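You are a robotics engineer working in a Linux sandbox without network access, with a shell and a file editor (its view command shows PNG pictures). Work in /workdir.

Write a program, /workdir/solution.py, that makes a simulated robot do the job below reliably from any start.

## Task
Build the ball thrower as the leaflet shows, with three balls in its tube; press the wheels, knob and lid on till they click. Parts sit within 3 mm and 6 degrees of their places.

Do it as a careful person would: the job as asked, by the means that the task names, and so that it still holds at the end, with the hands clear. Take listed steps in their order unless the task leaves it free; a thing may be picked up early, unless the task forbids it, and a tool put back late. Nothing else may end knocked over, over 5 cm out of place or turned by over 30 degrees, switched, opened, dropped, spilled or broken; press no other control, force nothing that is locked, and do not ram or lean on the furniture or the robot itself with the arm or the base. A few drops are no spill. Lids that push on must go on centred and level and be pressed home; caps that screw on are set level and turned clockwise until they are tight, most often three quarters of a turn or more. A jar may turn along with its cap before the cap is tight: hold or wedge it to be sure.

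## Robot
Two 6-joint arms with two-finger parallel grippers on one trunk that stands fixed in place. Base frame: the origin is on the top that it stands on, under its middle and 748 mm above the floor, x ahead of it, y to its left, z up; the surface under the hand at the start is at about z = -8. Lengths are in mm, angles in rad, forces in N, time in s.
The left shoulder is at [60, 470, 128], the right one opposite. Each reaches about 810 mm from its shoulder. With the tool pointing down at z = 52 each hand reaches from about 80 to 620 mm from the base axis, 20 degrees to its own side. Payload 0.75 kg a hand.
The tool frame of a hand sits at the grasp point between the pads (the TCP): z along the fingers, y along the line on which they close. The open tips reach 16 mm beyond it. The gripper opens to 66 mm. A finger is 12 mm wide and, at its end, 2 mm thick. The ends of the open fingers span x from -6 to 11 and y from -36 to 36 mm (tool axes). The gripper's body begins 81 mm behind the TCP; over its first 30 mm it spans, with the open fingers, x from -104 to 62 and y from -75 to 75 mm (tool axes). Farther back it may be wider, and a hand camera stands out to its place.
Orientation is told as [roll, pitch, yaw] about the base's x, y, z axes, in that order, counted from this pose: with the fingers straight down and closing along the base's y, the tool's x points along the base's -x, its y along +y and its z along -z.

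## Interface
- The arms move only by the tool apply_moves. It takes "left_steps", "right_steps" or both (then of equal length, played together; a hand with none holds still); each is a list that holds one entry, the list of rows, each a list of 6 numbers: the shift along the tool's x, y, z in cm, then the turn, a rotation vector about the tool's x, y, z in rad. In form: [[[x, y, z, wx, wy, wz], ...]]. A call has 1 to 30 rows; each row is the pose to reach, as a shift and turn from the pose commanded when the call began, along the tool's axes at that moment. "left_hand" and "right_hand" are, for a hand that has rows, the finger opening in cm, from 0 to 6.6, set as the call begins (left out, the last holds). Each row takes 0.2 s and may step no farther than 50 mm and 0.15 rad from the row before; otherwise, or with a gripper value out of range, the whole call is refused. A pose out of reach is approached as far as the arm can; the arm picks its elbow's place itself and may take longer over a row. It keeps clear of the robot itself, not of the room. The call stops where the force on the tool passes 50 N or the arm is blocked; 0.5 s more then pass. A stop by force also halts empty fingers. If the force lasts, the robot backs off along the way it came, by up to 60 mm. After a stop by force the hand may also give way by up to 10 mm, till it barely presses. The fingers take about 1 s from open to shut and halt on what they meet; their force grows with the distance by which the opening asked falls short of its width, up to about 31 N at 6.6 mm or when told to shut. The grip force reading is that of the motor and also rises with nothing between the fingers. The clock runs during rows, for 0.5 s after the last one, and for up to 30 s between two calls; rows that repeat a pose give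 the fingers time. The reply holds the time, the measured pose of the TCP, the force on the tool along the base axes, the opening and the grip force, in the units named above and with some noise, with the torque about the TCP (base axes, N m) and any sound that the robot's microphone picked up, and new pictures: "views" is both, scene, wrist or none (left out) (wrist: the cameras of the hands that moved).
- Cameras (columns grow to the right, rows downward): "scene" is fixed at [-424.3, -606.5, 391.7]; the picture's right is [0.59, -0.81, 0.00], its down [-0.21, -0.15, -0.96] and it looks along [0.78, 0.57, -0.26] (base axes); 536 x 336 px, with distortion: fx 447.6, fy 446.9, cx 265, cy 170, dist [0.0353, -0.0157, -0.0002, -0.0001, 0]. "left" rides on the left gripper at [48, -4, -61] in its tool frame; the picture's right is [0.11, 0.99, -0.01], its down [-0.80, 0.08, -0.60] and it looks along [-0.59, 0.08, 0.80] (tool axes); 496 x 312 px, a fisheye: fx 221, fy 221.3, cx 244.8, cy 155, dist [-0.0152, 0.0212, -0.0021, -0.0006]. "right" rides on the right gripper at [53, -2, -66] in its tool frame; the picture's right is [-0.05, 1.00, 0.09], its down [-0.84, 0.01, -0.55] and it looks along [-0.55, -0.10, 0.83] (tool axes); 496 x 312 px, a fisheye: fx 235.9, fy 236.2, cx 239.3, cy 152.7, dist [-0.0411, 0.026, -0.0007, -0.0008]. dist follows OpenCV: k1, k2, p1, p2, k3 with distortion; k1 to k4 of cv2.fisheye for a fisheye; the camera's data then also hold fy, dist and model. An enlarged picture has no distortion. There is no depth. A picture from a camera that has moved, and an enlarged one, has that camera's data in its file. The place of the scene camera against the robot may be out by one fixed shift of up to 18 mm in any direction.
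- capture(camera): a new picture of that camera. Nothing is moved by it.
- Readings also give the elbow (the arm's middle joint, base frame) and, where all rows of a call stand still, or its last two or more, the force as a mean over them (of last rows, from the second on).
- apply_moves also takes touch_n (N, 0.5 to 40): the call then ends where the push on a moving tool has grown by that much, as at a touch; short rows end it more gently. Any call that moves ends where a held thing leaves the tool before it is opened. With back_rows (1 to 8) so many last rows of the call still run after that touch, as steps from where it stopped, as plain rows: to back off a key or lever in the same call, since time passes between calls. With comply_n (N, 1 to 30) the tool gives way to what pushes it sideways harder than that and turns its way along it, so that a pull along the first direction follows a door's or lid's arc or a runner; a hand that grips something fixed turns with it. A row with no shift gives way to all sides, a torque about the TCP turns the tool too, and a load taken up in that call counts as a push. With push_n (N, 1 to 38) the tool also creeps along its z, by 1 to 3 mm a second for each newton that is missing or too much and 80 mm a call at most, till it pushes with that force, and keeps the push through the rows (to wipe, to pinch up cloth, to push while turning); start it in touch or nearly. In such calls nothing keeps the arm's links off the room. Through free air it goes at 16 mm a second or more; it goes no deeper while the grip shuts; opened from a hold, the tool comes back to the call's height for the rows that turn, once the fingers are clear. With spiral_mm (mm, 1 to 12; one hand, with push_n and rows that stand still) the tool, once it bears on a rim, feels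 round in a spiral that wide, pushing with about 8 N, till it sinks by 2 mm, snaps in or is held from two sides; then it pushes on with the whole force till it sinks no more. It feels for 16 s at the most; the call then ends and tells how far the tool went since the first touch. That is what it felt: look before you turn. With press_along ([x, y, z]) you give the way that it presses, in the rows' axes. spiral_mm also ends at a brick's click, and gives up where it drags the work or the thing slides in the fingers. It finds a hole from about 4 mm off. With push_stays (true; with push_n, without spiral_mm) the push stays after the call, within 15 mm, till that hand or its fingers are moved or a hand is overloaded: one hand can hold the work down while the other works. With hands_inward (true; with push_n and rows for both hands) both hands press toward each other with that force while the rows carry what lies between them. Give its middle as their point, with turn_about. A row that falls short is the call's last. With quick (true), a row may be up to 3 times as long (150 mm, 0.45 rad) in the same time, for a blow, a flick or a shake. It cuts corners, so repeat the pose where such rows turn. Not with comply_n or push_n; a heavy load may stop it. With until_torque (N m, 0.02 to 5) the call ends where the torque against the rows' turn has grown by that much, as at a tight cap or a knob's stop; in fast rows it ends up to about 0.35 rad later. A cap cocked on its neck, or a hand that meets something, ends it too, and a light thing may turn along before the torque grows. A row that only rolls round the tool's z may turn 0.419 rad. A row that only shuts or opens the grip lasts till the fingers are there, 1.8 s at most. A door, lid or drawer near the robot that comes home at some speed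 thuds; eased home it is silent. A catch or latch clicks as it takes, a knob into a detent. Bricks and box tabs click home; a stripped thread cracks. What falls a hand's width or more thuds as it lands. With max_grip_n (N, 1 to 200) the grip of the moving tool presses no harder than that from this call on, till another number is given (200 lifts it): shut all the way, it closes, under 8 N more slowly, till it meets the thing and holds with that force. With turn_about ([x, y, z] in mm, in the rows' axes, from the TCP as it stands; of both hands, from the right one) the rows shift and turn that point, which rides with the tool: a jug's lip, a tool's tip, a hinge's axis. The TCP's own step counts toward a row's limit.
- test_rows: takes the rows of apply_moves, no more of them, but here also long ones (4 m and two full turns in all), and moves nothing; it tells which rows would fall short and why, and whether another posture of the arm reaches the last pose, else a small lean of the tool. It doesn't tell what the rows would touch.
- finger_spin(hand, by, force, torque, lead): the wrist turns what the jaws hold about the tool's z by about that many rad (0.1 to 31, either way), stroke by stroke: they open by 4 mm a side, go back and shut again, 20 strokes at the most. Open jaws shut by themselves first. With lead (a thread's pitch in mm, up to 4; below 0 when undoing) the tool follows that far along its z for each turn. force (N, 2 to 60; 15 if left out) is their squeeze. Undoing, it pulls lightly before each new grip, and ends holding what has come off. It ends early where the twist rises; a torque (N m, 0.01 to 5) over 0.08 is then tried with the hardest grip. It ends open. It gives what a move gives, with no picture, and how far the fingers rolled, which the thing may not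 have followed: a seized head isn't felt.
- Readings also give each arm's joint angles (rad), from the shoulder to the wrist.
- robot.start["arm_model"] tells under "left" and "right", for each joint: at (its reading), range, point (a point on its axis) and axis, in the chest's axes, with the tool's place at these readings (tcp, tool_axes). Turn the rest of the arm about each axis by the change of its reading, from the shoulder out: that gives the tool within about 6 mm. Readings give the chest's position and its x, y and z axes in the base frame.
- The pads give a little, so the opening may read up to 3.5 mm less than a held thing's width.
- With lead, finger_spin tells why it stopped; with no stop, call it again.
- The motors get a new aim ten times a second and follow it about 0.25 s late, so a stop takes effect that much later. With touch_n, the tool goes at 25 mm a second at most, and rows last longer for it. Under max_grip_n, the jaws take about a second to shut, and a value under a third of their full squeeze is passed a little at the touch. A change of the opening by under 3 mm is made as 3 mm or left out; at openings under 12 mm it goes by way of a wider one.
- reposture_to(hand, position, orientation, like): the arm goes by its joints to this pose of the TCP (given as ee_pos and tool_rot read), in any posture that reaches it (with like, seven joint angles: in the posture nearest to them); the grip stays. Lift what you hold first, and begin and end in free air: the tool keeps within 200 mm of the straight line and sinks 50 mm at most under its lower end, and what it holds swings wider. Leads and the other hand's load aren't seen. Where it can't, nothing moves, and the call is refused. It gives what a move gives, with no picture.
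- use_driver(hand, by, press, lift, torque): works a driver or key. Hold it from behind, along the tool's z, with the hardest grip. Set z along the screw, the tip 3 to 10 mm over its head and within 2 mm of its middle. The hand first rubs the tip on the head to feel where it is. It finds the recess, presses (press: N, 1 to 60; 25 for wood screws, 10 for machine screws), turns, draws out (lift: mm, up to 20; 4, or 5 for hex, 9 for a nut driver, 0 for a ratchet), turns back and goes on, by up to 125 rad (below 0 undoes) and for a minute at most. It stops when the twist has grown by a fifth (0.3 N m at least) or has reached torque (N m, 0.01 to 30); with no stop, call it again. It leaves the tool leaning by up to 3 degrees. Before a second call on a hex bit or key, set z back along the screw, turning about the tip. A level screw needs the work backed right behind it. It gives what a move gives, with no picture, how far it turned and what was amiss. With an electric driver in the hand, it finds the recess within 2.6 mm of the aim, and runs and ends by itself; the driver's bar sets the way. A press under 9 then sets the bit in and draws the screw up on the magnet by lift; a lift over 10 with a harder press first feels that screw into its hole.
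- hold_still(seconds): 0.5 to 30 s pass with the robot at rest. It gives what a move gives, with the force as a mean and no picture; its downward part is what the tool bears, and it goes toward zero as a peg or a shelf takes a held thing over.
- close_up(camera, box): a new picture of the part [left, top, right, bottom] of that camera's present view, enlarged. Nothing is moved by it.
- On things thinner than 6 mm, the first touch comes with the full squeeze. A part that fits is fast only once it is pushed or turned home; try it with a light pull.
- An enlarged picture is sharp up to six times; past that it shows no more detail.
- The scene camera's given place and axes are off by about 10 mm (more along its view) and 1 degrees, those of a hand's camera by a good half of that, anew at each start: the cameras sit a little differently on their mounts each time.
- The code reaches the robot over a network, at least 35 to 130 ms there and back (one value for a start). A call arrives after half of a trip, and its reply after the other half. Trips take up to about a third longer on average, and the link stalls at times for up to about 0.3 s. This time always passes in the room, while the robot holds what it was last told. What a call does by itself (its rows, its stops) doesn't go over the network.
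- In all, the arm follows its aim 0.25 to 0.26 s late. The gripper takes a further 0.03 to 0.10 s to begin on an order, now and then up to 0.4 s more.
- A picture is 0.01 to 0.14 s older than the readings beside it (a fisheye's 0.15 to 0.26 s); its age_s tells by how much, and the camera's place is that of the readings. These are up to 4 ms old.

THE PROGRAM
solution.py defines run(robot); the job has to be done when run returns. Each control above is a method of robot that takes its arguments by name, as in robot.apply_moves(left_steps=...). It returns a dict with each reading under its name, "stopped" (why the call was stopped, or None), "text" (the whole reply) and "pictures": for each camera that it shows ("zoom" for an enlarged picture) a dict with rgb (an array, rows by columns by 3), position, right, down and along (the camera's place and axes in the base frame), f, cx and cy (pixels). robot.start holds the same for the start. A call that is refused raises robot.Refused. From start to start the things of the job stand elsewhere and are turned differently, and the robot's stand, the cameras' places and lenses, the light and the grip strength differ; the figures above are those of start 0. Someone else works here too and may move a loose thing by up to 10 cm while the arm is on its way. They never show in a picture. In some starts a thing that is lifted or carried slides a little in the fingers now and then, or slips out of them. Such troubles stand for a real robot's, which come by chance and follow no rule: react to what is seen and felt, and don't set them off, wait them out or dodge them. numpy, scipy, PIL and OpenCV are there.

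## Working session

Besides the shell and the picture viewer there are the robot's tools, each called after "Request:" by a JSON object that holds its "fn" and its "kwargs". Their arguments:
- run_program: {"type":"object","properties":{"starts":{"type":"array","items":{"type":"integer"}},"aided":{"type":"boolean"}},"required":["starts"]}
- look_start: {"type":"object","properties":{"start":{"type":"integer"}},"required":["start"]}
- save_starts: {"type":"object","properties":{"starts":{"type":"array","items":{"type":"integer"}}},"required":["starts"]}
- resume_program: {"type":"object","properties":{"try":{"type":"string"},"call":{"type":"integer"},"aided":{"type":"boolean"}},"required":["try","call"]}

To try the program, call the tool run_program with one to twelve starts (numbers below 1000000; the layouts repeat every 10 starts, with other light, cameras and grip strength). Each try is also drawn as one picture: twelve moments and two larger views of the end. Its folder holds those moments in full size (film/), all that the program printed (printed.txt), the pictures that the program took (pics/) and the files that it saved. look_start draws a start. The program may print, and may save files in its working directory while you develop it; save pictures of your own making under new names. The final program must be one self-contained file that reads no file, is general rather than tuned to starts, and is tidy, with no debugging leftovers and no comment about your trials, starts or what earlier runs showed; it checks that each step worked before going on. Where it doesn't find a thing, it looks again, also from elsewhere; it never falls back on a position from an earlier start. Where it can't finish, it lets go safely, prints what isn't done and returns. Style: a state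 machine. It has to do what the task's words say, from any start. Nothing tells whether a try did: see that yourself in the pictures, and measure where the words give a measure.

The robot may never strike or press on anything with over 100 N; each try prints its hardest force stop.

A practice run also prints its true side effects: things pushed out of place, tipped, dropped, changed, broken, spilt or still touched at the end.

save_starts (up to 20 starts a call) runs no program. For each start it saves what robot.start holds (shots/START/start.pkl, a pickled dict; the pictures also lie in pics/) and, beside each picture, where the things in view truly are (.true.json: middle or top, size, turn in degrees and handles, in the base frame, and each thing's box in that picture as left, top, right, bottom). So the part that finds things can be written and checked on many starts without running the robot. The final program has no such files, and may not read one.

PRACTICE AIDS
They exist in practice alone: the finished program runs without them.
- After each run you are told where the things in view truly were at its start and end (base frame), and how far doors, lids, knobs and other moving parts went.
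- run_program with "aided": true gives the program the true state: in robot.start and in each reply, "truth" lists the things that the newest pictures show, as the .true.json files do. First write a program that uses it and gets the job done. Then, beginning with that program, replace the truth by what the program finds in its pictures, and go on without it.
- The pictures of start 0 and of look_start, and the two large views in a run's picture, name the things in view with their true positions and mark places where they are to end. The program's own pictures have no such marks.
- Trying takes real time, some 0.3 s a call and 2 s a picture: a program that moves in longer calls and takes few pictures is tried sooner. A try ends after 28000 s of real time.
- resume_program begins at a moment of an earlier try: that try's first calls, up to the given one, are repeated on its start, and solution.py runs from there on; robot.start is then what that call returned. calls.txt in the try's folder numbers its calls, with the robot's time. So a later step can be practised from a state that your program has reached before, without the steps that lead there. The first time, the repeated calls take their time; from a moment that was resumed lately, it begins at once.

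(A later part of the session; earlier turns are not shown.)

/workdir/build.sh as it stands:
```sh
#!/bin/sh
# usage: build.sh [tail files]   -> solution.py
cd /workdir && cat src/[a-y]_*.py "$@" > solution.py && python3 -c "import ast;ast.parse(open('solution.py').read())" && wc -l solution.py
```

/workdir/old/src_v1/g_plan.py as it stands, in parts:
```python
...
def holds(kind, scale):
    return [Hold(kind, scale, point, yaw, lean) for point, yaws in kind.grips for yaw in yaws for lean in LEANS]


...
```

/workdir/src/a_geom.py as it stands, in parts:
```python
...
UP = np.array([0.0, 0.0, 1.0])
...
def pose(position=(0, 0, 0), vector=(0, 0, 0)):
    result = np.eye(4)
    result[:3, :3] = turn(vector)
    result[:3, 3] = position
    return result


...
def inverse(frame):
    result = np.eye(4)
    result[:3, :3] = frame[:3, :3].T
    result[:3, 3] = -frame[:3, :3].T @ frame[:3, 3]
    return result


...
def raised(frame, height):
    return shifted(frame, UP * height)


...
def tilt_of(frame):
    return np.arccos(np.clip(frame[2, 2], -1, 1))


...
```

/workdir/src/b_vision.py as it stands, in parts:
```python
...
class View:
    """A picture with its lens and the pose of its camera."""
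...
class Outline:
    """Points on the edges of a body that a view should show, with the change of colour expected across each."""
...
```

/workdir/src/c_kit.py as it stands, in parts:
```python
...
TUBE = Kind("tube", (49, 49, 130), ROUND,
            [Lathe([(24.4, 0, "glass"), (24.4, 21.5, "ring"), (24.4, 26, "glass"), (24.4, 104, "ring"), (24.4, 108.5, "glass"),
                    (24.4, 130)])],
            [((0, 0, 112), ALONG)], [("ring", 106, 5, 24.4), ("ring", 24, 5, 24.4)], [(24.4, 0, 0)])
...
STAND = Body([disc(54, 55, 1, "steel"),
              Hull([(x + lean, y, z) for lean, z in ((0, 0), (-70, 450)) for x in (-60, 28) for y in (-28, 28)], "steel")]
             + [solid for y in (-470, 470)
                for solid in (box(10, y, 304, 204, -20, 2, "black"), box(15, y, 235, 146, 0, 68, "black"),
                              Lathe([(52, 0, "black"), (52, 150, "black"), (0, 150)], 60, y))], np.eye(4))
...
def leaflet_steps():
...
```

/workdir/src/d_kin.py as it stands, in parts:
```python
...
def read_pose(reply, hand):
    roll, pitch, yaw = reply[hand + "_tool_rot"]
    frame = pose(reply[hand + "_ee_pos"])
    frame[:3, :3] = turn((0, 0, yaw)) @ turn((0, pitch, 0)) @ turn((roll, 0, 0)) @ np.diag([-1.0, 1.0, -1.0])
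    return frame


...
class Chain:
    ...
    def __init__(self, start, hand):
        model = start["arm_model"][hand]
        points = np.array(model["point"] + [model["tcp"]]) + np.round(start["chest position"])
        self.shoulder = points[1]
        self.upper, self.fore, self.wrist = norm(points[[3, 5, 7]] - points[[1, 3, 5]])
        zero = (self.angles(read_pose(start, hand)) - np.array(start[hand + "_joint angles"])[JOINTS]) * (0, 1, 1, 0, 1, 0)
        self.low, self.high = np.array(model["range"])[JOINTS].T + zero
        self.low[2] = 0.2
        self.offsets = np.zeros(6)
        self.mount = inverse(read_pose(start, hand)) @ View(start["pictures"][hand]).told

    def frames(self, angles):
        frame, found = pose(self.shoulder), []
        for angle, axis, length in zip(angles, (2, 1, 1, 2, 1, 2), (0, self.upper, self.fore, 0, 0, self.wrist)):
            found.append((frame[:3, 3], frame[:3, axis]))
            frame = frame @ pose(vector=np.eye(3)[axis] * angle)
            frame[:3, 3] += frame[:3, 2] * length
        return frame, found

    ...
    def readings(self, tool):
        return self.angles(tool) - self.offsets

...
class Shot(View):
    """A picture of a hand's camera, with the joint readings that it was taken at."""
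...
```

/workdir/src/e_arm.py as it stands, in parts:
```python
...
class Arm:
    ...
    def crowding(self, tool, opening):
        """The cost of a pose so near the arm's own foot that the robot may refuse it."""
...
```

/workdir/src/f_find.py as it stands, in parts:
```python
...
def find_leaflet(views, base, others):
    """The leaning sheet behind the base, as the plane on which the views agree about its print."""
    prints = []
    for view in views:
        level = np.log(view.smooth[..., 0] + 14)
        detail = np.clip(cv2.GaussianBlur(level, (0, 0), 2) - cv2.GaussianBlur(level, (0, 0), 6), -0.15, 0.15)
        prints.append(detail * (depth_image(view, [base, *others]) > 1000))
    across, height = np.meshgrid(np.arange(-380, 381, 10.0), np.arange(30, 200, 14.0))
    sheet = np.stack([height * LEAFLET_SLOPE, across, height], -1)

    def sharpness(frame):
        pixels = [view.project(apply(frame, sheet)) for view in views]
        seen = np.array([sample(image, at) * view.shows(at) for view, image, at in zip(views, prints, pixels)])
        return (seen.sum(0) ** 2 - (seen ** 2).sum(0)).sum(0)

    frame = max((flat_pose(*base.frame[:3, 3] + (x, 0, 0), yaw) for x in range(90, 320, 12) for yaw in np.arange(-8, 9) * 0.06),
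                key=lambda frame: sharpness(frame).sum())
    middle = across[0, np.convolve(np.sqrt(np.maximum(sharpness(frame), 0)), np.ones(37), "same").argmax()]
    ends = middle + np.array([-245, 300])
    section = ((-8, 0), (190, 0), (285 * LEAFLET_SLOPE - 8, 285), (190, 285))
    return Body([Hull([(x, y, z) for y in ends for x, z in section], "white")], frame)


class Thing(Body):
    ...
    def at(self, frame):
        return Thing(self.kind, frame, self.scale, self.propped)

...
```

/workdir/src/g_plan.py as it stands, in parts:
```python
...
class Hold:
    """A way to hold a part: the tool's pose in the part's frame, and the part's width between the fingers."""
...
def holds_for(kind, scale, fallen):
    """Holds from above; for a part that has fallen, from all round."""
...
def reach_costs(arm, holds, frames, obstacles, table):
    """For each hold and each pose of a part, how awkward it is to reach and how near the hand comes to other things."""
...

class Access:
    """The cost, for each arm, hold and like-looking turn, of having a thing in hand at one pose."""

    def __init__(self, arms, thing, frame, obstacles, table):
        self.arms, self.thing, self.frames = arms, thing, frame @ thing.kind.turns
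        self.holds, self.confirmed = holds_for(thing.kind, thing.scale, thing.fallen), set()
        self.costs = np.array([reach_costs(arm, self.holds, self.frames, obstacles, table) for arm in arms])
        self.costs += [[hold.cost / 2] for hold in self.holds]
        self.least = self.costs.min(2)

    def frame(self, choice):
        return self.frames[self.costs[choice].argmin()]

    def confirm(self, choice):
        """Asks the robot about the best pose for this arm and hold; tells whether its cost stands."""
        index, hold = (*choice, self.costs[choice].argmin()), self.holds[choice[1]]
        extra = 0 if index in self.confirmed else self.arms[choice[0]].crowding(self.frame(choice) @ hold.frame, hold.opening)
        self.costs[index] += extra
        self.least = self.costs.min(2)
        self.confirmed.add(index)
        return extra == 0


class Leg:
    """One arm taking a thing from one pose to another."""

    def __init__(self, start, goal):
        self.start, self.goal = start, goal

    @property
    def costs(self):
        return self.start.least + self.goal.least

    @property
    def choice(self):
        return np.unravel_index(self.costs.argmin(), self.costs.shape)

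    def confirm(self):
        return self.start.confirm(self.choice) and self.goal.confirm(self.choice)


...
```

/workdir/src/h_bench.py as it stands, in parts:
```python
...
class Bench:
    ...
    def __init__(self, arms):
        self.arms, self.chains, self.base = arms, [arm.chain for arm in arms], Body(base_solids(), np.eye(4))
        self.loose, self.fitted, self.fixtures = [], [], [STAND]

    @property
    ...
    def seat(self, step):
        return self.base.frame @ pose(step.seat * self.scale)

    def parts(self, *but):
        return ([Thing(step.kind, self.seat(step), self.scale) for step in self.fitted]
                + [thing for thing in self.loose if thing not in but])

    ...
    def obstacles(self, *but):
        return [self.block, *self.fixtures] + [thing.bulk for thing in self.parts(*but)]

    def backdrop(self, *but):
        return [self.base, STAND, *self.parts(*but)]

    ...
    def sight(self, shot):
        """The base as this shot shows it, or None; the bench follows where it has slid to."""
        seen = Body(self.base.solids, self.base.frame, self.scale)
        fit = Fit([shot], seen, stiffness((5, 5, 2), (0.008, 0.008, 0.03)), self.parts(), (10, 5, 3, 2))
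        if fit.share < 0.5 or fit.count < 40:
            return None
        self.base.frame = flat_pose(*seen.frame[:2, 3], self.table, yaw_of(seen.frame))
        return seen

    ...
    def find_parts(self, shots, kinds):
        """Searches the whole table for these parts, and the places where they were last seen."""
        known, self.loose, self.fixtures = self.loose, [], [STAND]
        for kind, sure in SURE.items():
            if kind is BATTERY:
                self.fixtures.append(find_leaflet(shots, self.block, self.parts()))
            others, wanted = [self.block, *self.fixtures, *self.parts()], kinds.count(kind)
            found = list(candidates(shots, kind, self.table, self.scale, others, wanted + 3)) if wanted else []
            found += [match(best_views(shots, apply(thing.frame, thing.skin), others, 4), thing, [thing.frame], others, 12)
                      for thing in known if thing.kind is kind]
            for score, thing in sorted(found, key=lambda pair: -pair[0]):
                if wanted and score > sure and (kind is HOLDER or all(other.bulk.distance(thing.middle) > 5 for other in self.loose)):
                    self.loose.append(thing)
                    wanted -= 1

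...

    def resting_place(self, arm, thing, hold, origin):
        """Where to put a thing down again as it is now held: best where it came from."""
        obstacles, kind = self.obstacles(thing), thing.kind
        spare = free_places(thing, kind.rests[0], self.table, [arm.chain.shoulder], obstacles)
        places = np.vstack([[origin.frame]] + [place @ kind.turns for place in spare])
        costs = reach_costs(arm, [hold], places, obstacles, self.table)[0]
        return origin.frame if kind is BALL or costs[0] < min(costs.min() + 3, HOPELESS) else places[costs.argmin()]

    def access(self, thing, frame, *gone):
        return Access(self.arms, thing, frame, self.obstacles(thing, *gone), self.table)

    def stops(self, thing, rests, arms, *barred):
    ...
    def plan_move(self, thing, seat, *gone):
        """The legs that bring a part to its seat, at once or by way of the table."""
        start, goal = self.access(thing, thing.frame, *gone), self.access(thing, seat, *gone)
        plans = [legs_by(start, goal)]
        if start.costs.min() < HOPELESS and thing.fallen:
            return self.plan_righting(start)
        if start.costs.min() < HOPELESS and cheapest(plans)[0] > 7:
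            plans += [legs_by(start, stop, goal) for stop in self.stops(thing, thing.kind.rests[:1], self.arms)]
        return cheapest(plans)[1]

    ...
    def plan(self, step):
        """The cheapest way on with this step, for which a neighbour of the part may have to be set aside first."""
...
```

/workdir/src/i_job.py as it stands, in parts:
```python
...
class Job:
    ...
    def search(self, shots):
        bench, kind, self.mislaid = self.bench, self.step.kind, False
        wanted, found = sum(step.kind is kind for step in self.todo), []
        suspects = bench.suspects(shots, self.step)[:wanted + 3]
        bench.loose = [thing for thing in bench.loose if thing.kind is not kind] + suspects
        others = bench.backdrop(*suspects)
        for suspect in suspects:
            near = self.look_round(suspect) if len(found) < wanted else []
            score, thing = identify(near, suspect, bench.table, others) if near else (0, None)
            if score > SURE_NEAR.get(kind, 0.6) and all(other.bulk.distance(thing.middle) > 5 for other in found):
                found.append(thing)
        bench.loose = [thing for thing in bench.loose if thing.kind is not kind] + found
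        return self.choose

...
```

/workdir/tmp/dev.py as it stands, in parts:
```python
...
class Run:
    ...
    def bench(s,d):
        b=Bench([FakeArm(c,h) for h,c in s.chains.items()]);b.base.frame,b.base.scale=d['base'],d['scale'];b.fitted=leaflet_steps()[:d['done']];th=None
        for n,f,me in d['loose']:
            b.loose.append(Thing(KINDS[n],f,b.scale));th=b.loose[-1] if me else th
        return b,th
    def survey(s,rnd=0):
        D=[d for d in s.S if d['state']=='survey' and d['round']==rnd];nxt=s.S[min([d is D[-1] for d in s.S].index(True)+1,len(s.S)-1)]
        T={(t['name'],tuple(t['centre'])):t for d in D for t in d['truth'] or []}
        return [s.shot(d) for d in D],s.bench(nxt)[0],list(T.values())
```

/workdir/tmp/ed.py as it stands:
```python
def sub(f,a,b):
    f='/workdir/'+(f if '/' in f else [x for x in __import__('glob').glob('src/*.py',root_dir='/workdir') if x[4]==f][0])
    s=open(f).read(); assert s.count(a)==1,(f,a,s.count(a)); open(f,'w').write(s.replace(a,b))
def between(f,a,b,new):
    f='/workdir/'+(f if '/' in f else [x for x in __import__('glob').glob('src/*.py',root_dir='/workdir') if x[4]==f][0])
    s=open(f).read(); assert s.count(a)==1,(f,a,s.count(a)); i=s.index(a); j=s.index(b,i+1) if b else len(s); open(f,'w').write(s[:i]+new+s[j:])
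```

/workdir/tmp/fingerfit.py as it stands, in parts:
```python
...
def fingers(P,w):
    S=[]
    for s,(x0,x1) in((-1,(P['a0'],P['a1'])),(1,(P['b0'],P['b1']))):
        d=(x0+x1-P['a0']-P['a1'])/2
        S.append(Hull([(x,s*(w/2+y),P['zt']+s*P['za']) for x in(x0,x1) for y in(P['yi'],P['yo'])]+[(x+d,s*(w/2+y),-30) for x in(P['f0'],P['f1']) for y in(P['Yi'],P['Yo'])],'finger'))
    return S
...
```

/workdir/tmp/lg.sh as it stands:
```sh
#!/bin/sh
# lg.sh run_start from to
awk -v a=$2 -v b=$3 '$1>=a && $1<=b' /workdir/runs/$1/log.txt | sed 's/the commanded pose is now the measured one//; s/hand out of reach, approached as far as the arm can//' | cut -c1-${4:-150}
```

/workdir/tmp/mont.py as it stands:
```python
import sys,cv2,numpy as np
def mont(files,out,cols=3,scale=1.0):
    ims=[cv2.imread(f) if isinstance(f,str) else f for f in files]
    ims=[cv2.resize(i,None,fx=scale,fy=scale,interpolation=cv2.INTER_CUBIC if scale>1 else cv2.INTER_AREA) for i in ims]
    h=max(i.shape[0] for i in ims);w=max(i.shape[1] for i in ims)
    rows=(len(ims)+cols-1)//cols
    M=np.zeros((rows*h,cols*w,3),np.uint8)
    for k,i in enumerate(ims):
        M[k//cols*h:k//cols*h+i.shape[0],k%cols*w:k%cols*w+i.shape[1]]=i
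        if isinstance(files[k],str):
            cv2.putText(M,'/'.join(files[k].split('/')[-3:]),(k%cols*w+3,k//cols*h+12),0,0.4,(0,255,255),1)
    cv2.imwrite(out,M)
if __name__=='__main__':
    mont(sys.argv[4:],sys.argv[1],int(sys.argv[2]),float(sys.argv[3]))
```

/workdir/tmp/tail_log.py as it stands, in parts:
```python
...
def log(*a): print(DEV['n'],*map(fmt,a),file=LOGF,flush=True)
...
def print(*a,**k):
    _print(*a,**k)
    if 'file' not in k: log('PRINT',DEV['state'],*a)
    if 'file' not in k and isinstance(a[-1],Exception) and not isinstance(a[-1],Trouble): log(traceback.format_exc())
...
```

```bash
cd /workdir; cd tmp && cat > t19.py <<'E'
from dev import *
from multiprocessing import Pool
def one(name):
    r=Run(name);shots,b,T=r.survey(0);b.fixtures=[STAND,find_leaflet(shots,b.block,b.parts())];out=[]
    for step in leaflet_steps():
        for _ in range(3):
            cost,legs=b.plan(step)
            if not legs: out.append(step.kind.name[:3]+' NONE');break
            leg=legs[0];th=leg.start.thing
            if len(legs)>1:
                out.append('(%s>%.0f)'%(th.kind.name[:3],cost));th.frame=leg.goal.frame(leg.choice);continue
            out.append('%s%s%.1f'%(step.kind.name[:3],'LR'[leg.choice[0]],cost));b.loose.remove(th);b.fitted.append(step);break
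    return name[-2:]+' '+' '.join(out)
if __name__=='__main__':
    for l in Pool(2).imap(one,[d.split('/')[-1] for a in sys.argv[1:] for d in sorted(glob.glob('/workdir/runs/'+a+'*'))]): print(l,flush=True)
E
time python3 t19.py 032
```

```text
60 chuL0.8 motR0.7 motR0.6 wheR1.1 wheR1.2 (tub>11) (ram>7) ramR0.9 guaR0.6 knoL5.0 (bat>6) batL1.2 tubL0.6 balL2.7 balL2.8 balL3.2 lidL2.4
61 chuL1.3 motL1.1 motR0.6 wheR1.4 wheR1.1 ramR1.3 guaR1.1 knoL1.7 batL1.2 tubL0.6 balL2.8 balL3.0 balL3.2 lidL2.2
62 chuL0.8 motR0.9 motL0.8 wheR1.1 wheR1.4 ramR1.0 guaR0.8 knoL2.3 (bat>5) batL0.8 tubL0.6 balL4.5 balL4.7 balL4.8 lidL1.2
63 chuL0.9 motR0.7 motL0.8 wheR0.9 wheR0.9 (ram>6) ramR1.0 guaR0.7 knoL2.3 (bat>6) batL0.8 tubL0.6 balL3.3 balL3.7 balL3.7 lidL1.2
64 chuL0.8 motL0.8 motR0.9 wheL2.8 wheR1.5 ramL2.8 guaR2.5 knoL1.9 (bat>5) batL0.9 tubL0.6 balL3.9 balL4.0 balL4.2 lidL1.9
65 chuL1.0 motR0.8 motR0.7 wheR1.1 wheR1.1 (ram>7) ramR1.0 guaR0.7 knoL2.3 batR3.7 tubL0.6 balL5.7 balL5.8 balL5.8 lidL1.4
66 chuL1.0 motR0.7 motR0.9 wheR1.0 wheR1.0 ramR1.2 guaR3.0 knoL2.3 batL1.8 tubL0.6 balL4.2 balL4.2 balL4.2 lidL1.2
67 chuL1.2 motL0.6 motR1.6 wheR3.0 wheR2.3 ramR1.4 guaR4.4 knoL4.1 batL1.4 tubL0.6 balL3.8 balL4.1 balL4.2 lidL1.7
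68 chuL1.3 motR0.6 motR0.6 wheR1.1 wheR1.3 ramR1.6 guaR0.6 knoL1.7 batL0.9 tubL0.6 balL1.9 balL2.0 balL1.9 lidL2.0
69 chuL1.2 motL0.8 motR0.7 wheR1.3 wheR1.1 ramR0.9 guaR0.9 knoL1.9 batL1.7 tubL0.6 balL2.8 balL2.8 balL2.8 lidL1.6
real	0m19.240s
user	0m35.212s
sys	0m0.370s
```

```bash
cd /workdir && cat > tmp/t20.py <<'E'
import glob,re,sys,collections,numpy as np
D=collections.defaultdict(list)
for a in sys.argv[1:]:
  for d in sorted(glob.glob('/workdir/runs/'+a+'*/log.txt')):
    kind=None;per=collections.defaultdict(list)
    for l in open(d):
        w=l.split()
        if len(w)>2 and w[1]=='==': kind=w[2];lean=w[w.index('lean')+1];key=(kind,w[0],lean,w[3][0])
        m=re.search(r'fit base .*\] ([\d.]+) (\d+)',l)
        if m: per[key].append((float(m[1]),int(m[2])))
    for k,v in per.items():
        v=np.array(v);D[k[0]].append((int(v[:,1].min()),v[:,0].min(),d.split('/')[3][-2:]+':'+k[1]+k[3],k[2],len(v)))
for k,v in D.items():
    v.sort();print(k,'med',np.median([x[0] for x in v]),' | '.join('%d %.2f %s l%s n%d'%x for x in v[:5]),' minshare',sorted(x[1] for x in v)[:3])
E
python3 tmp/t20.py 032 034 | sed 's/np.float64//g'
```

```text
chute med 186.0 83 0.76 76:75l l0.12 n4 | 105 0.91 74:194l l0.12 n4 | 107 0.65 61:72l l0.12 n4 | 121 0.81 64:72l l0.12 n4 | 131 0.74 71:74l l0.12 n4  minshare [(0.65), (0.74), (0.75)]
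motor med 211.0 111 0.88 74:254l l0.12 n4 | 121 0.69 76:137r l0.12 n4 | 147 0.80 64:128l l0.12 n4 | 149 0.76 67:130l l0.00 n4 | 152 0.76 61:126l l0.24 n4  minshare [(0.65), (0.66), (0.69)]
wheel med 225.0 77 0.60 68:418r l0.00 n3 | 103 0.90 64:424l l0.36 n3 | 107 0.70 76:334r l0.00 n4 | 107 0.95 74:386l l0.36 n4 | 113 0.83 70:972r l0.12 n4  minshare [(0.6), (0.69), (0.7)]
ramp med 97.5 25 0.50 60:1284r l0.12 n3 | 48 0.62 65:785r l0.00 n4 | 49 0.86 64:740l l0.24 n4 | 55 0.58 60:1425r l0.00 n4 | 60 0.62 74:807r l0.00 n4  minshare [(0.5), (0.58), (0.6)]
guard med 166.5 92 0.73 68:598r l0.00 n7 | 92 0.81 76:761r l0.48 n5 | 134 0.78 70:1470r l0.00 n5 | 135 0.82 67:598r l0.62 n4 | 139 0.83 66:608r l0.48 n6  minshare [(0.68), (0.71), (0.73)]
knob med 119.5 92 0.72 67:669l l0.12 n3 | 98 0.74 76:1089l l0.00 n4 | 105 0.66 72:1025l l0.00 n4 | 107 0.75 74:930l l0.00 n4 | 108 0.72 73:951l l0.00 n4  minshare [(0.66), (0.66), (0.71)]
battery med 126.5 87 0.72 76:1174l l0.12 n4 | 101 0.69 62:1126l l0.62 n4 | 102 0.65 71:1303l l0.12 n4 | 104 0.67 72:1389l l0.62 n4 | 107 0.62 61:833l l0.12 n4  minshare [(0.62), (0.64), (0.65)]
tube med 140.0 12 0.57 72:1929l l0.62 n1 | 12 0.60 72:1631l l0.62 n1 | 16 0.62 72:1788l l0.62 n1 | 17 0.61 71:1532l l0.62 n1 | 108 0.63 64:1045l l0.12 n4  minshare [(0.57), (0.6), (0.61)]
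ball med 114.5 63 0.79 73:2139l l0.48 n3 | 71 0.80 76:1363l l0.12 n3 | 79 0.72 76:1289l l0.12 n3 | 90 0.73 64:1290l l0.12 n3 | 91 0.75 67:1143l l0.12 n3  minshare [(0.63), (0.65), (0.66)]
lid med 102.0 27 0.96 62:2291l l0.48 n1 | 35 0.85 76:1859l l0.12 n1 | 40 0.80 76:1976l l0.12 n4 | 60 0.71 74:1394l l0.12 n4 | 78 0.83 67:1890l l0.12 n3  minshare [(0.71), (0.72), (0.74)]
```

```bash
cd /workdir/tmp && python3 - <<'E'
from ed import *
sub('f','ends = middle + np.array([-245, 300])','ends = middle + np.array([-235, 295])')
sub('d','''        self.offsets = np.zeros(6)
        self.mount = inverse(read_pose(start, hand)) @ View(start["pictures"][hand]).told
''','''        self.offsets, self.picture = np.zeros(6), start["pictures"][hand]
        self.mount = inverse(read_pose(start, hand)) @ View(self.picture).told
''')
between('g','class Access:','class Leg:','''def blindness(chain, hold, thing, base, *others):
    """The cost of holding a part so that the hand's camera sees little of the base past it."""
    shot = Shot(chain.picture, chain, chain.readings(thing.frame @ hold.frame), hold.width)
    return np.interp(len(Outline(shot, base, [thing, *others]).local), (20, 60, 100), (15, 3, 0))


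class Access:
    """The cost, for each arm, hold and like-looking turn, of having a thing in hand at one pose with the scene in view."""

    def __init__(self, arms, thing, frame, obstacles, table, scene):
        self.arms, self.thing, self.frames, self.scene = arms, thing, frame @ thing.kind.turns, scene
        self.holds, self.confirmed = holds_for(thing.kind, thing.scale, thing.fallen), set()
        self.costs = np.array([reach_costs(arm, self.holds, self.frames, obstacles, table) for arm in arms])
        self.costs += [[hold.cost / 2] for hold in self.holds]
        self.least = self.costs.min(2)

    def frame(self, choice):
        return self.frames[self.costs[choice].argmin()]

    def confirm(self, choice):
        """Looks more closely at the best pose for this arm and hold; tells whether its cost stands."""
        index, arm, hold = (*choice, self.costs[choice].argmin()), self.arms[choice[0]], self.holds[choice[1]]
        if index in self.confirmed:
            return True
        extra = arm.crowding(self.frame(choice) @ hold.frame, hold.opening)
        if self.scene:
            extra += blindness(arm.chain, hold, self.thing.at(raised(self.frame(choice), 25)), *self.scene)
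        self.costs[index] += extra
        self.least = self.costs.min(2)
        self.confirmed.add(index)
        return extra == 0


''')
sub('h','''    def access(self, thing, frame, *gone):
        return Access(self.arms, thing, frame, self.obstacles(thing, *gone), self.table)
''','''    def access(self, thing, frame, *gone, scene=()):
        return Access(self.arms, thing, frame, self.obstacles(thing, *gone), self.table, scene)
''')
sub('h','''        start, goal = self.access(thing, thing.frame, *gone), self.access(thing, seat, *gone)
''','''        start, goal = self.access(thing, thing.frame, *gone), self.access(thing, seat, *gone, scene=self.backdrop(thing))
''')
sub('h','if fit.share < 0.5 or fit.count < 40:','if fit.share < 0.45 or fit.count < 20:')
sub('h','''        self.loose, self.fitted, self.fixtures = [], [], [STAND]
''','''        self.loose, self.fitted, self.fixtures, self.last_seen = [], [], [STAND], {}
''')
sub('h','''        known, self.loose, self.fixtures = self.loose, [], [STAND]
''','''        known, self.loose, self.fixtures = self.loose, [], [STAND]
        self.last_seen.update({thing.kind: thing.frame for thing in known})
''')
sub('h','''    def resting_place(self''','''    def orient(self, thing):
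        """The ends of the tube look alike, but only one takes the lid: a tube topples away from its foot."""
        foot = self.last_seen.get(thing.kind, thing.frame)[:3, 3]
        if thing.kind is TUBE and tilt_of(thing.frame) > 0.8 and thing.frame[:2, 2] @ (thing.middle - foot)[:2] < 0:
            return thing.at(thing.frame @ pose(UP * TUBE.size[2] * self.scale, (np.pi, 0, 0)))
        return thing

    def resting_place(self''')
sub('i','''                found.append(thing)
''','''                found.append(bench.orient(thing))
''')
E
time python3 t19.py 032
```

```text
60 chuL0.8 motR0.7 motR0.6 wheR1.1 wheR1.2 (tub>11) (ram>7) ramR0.9 guaR0.6 knoL5.0 (bat>6) batL1.2 tubL0.6 balL2.7 balL2.8 balL3.2 lidL2.4
61 chuL1.3 motL1.1 motR0.6 wheR1.4 wheR1.1 ramR1.3 guaR1.1 knoL1.7 batL1.2 tubL0.6 balL2.8 balL3.0 balL3.2 lidL2.2
62 chuL0.8 motR0.9 motL0.8 wheR1.1 wheR1.4 ramR1.0 guaR0.8 knoL2.3 (bat>5) batL0.8 tubL0.6 balL4.5 balL4.7 balL4.8 lidL1.2
63 chuL0.9 motR0.7 motL0.8 wheR0.9 wheR0.9 (ram>6) ramR1.0 guaR0.7 knoL2.3 (bat>6) batL0.8 tubL0.6 balL3.3 balL3.7 balL3.7 lidL1.2
64 chuL0.8 motL0.8 motR0.9 wheL2.8 wheR1.5 ramL3.5 guaR2.5 knoL1.9 (bat>5) batL0.9 tubL0.6 balL3.9 balL4.0 balL4.2 lidL1.9
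65 chuL1.0 motR0.8 motR0.7 wheR1.1 wheR1.1 (ram>7) ramR1.0 guaR0.7 knoL2.3 batR3.7 tubL0.6 balL5.7 balL5.8 balL5.8 lidL1.4
66 chuL1.0 motR0.7 motR0.9 wheR1.0 wheR1.0 ramR1.2 guaR2.7 knoL2.3 batL1.8 tubL0.6 balL4.2 balL4.2 balL4.2 lidL1.2
67 chuL1.2 motL0.6 motR1.6 wheR3.0 wheR2.3 ramR1.4 guaR4.4 knoL4.1 batL1.4 tubL0.6 balL3.8 balL4.1 balL4.2 lidL1.7
68 chuL1.3 motR0.6 motR0.6 wheR1.1 wheR1.3 ramR1.6 guaR0.6 knoL1.7 batL0.9 tubL0.6 balL1.9 balL2.0 balL1.9 lidL2.0
69 chuL1.2 motL0.8 motR0.7 wheR1.3 wheR1.1 ramR0.9 guaR0.9 knoL1.9 batL1.7 tubL0.6 balL2.8 balL2.8 balL2.8 lidL1.6
real	0m21.122s
user	0m38.348s
sys	0m0.578s
```

```bash
cd /workdir/tmp && cat > t21.py <<'E'
from dev import *
for name,n0 in(('034_start76',1859),('034_start76',1976),('032_start62',2291),('034_start72',1929),('032_start60',1284),('034_start74',1394),('034_start75',0)):
    r=Run(name)
    D=[d for d in r.S if d['n']>n0 and d['state']=='seat'][:2]
    for d in D:
        b,th=r.bench(d);s=r.shot(d);th.frame=s.fingers[0].frame@d['held'];ch=r.chains[d['hand']]
        step=leaflet_steps()[d['done']]
        o=Outline(s,b.base,b.parts())
        hold=Hold(inverse(d['held']),d['opening']);t2=th.at(raised(th.frame,b.seat(step)[2,3]+25-th.frame[2,3]))
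        print(name,d['n'],th.kind.name,'above %.0f'%(th.frame[2,3]-b.seat(step)[2,3]),len(o.local),'cost',blindness(ch,hold,t2,*b.backdrop(th)))
E
python3 t21.py; ./lg.sh 034_start76 1859 2000 150 | grep -v lower | head -40
```

```text
034_start76 1888 lid above 76 56 cost 2.7
034_start76 2005 lid above 77 52 cost 2.775
034_start76 2005 lid above 77 52 cost 2.775
034_start76 2008 lid above 61 55 cost 2.475
032_start62 2321 lid above 80 38 cost 1.725
034_start72 1966 tube above 46 20 cost 11.1
032_start60 1319 ramp above 42 98 cost 0.375
032_start60 1322 ramp above 21 94 cost 0.30000000000000027
034_start74 1423 lid above 45 97 cost 0.0
034_start74 1426 lid above 28 84 cost 1.125
034_start75 347 chute above 37 277 cost 0.0
034_start75 350 chute above 23 274 cost 0.0
1859  IDENT lid 4 0.85 [268 294 6.2] up [-.0 .0 1.0]  true [3.6 -1.2 -.8] 0
1859 == lid left  lean 0.12  t 2666
1864   match [-.3 -.2 -.2 -.0 .0 .0] 0.89
1867   fit lid [.1 -.2 -.1] [1.1 .5 -.1] 0.89 55 agree 0.86
1884   fit lid [-.2 -.4 .0] [-.5 -3.7 .0] 0.90 70 agree 0.84 [3.0 .0 -.8] 0
1888   fit lid [.0 -.0 .0] [.0 -.1 -.0] 0.84 57 agree 0.87 [3.2 -2.8 -1.2] 1
1888   fit base [-2.3 .1 -1.6] [1.5 -1.4 -7.1] 0.85 35 
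1888 PRINT seat Trouble: the base is not where it was
1890   MOVED blue tube lid [252 107 312] tilt 1 from [264 294 7.0]
1976 SURVEY 0.955 [261 22 -1.9] holder[388 325 6.0] lid[271 293 7.1]
1976 == lid left  lean 0.12  t 2804
1981   match [-.5 -.2 -1.0 -.0 .0 .0] 0.90
1984   fit lid [.2 -.2 .1] [1.0 .5 -.1] 0.85 51 agree 0.86 [3.1 .8 -1.7] 0
```

```bash
cd /workdir/tmp && python3 - <<'E'
from ed import *
sub('g','raised(self.frame(choice), 25)','raised(self.frame(choice), 35)')
E
cd .. && ./build.sh tmp/tail_log.py && grep -c tail_drop solution.py; grep -n "drop" solution.py | head; cat tmp/sum.py
```

```text
2006 solution.py
0
1087:        backdrop = drawing(others, view.eye, view.rays(pixels))[0]
1089:            both = np.stack([drawn - backdrop, sample(view.tones, pixels) - backdrop], 1)[plain]
1363:    def backdrop(self, *but):
1398:        base, others = self.sight(shot) or self.base, self.backdrop(thing)
1414:        clear = [(worth(shot, points, self.backdrop()), shot) for shot in shots if visible(shot, points, self.backdrop()) > 0.45]
1490:        start, goal = self.access(thing, thing.frame, *gone), self.access(thing, seat, *gone, scene=self.backdrop(thing))
1619:            shots, ball, others = [arm.look()], thing.at(arm.tool @ self.held), self.bench.backdrop(thing)
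1630:        arm, thing, others = self.arm, self.thing, self.bench.backdrop(self.thing)
1727:        others = bench.backdrop(*suspects)
1760:        others = self.bench.backdrop(thing)
import sys,glob,re
for d in sorted(sum([glob.glob(f'/workdir/runs/{a}*') for a in sys.argv[1:]],[]),key=lambda s:(len(s),s)):
    out=[];L=open(d+'/log.txt').read().split('\n')
    for l in L:
        w=l.split()
        if len(w)>2 and w[1]=='==': out.append([{'ball':'o'}.get(w[2],w[2][:2])+('>' if 'relay' in l else ''),-1,''])
        elif out and ' lower ' in l and not re.search(r'entry (2.0|30|8.0) ',l): out[-1][1]+=1
        elif out and 'Trouble' in l: out[-1][2]+='!%s'%w[0]+''.join(c for k,c in(('left the tool','S'),('not where','M'),('reach','R'),('go in','G'),('swung','W'),('sit in','P'),('click','C'),('was found','N'),('force','F')) if k in l)
        elif out and ' work ' in l and float(w[2])>1.5: out[-1][2]+='w'+'x'*('False' in l)
        elif out and 'DROP' in l: out[-1][2]+='d'
        elif out and 'SKIP' in l: out[-1][2]+='SKIP'
        elif out and 'any more' in l: out[-1][2]+='AUDIT'+w[4]
        elif out and 'SWING' in l: out[-1][2]+='~'
    out=[o for o,p in zip(out,[['','','']]+out) if not('!' in p[2] and o[1]<0 and not o[2])]
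    print(d.split('start')[1],' '.join(f'{a}{b if b>1 else ""}{c}' for a,b,c in out),L[-2].split()[-1])
```

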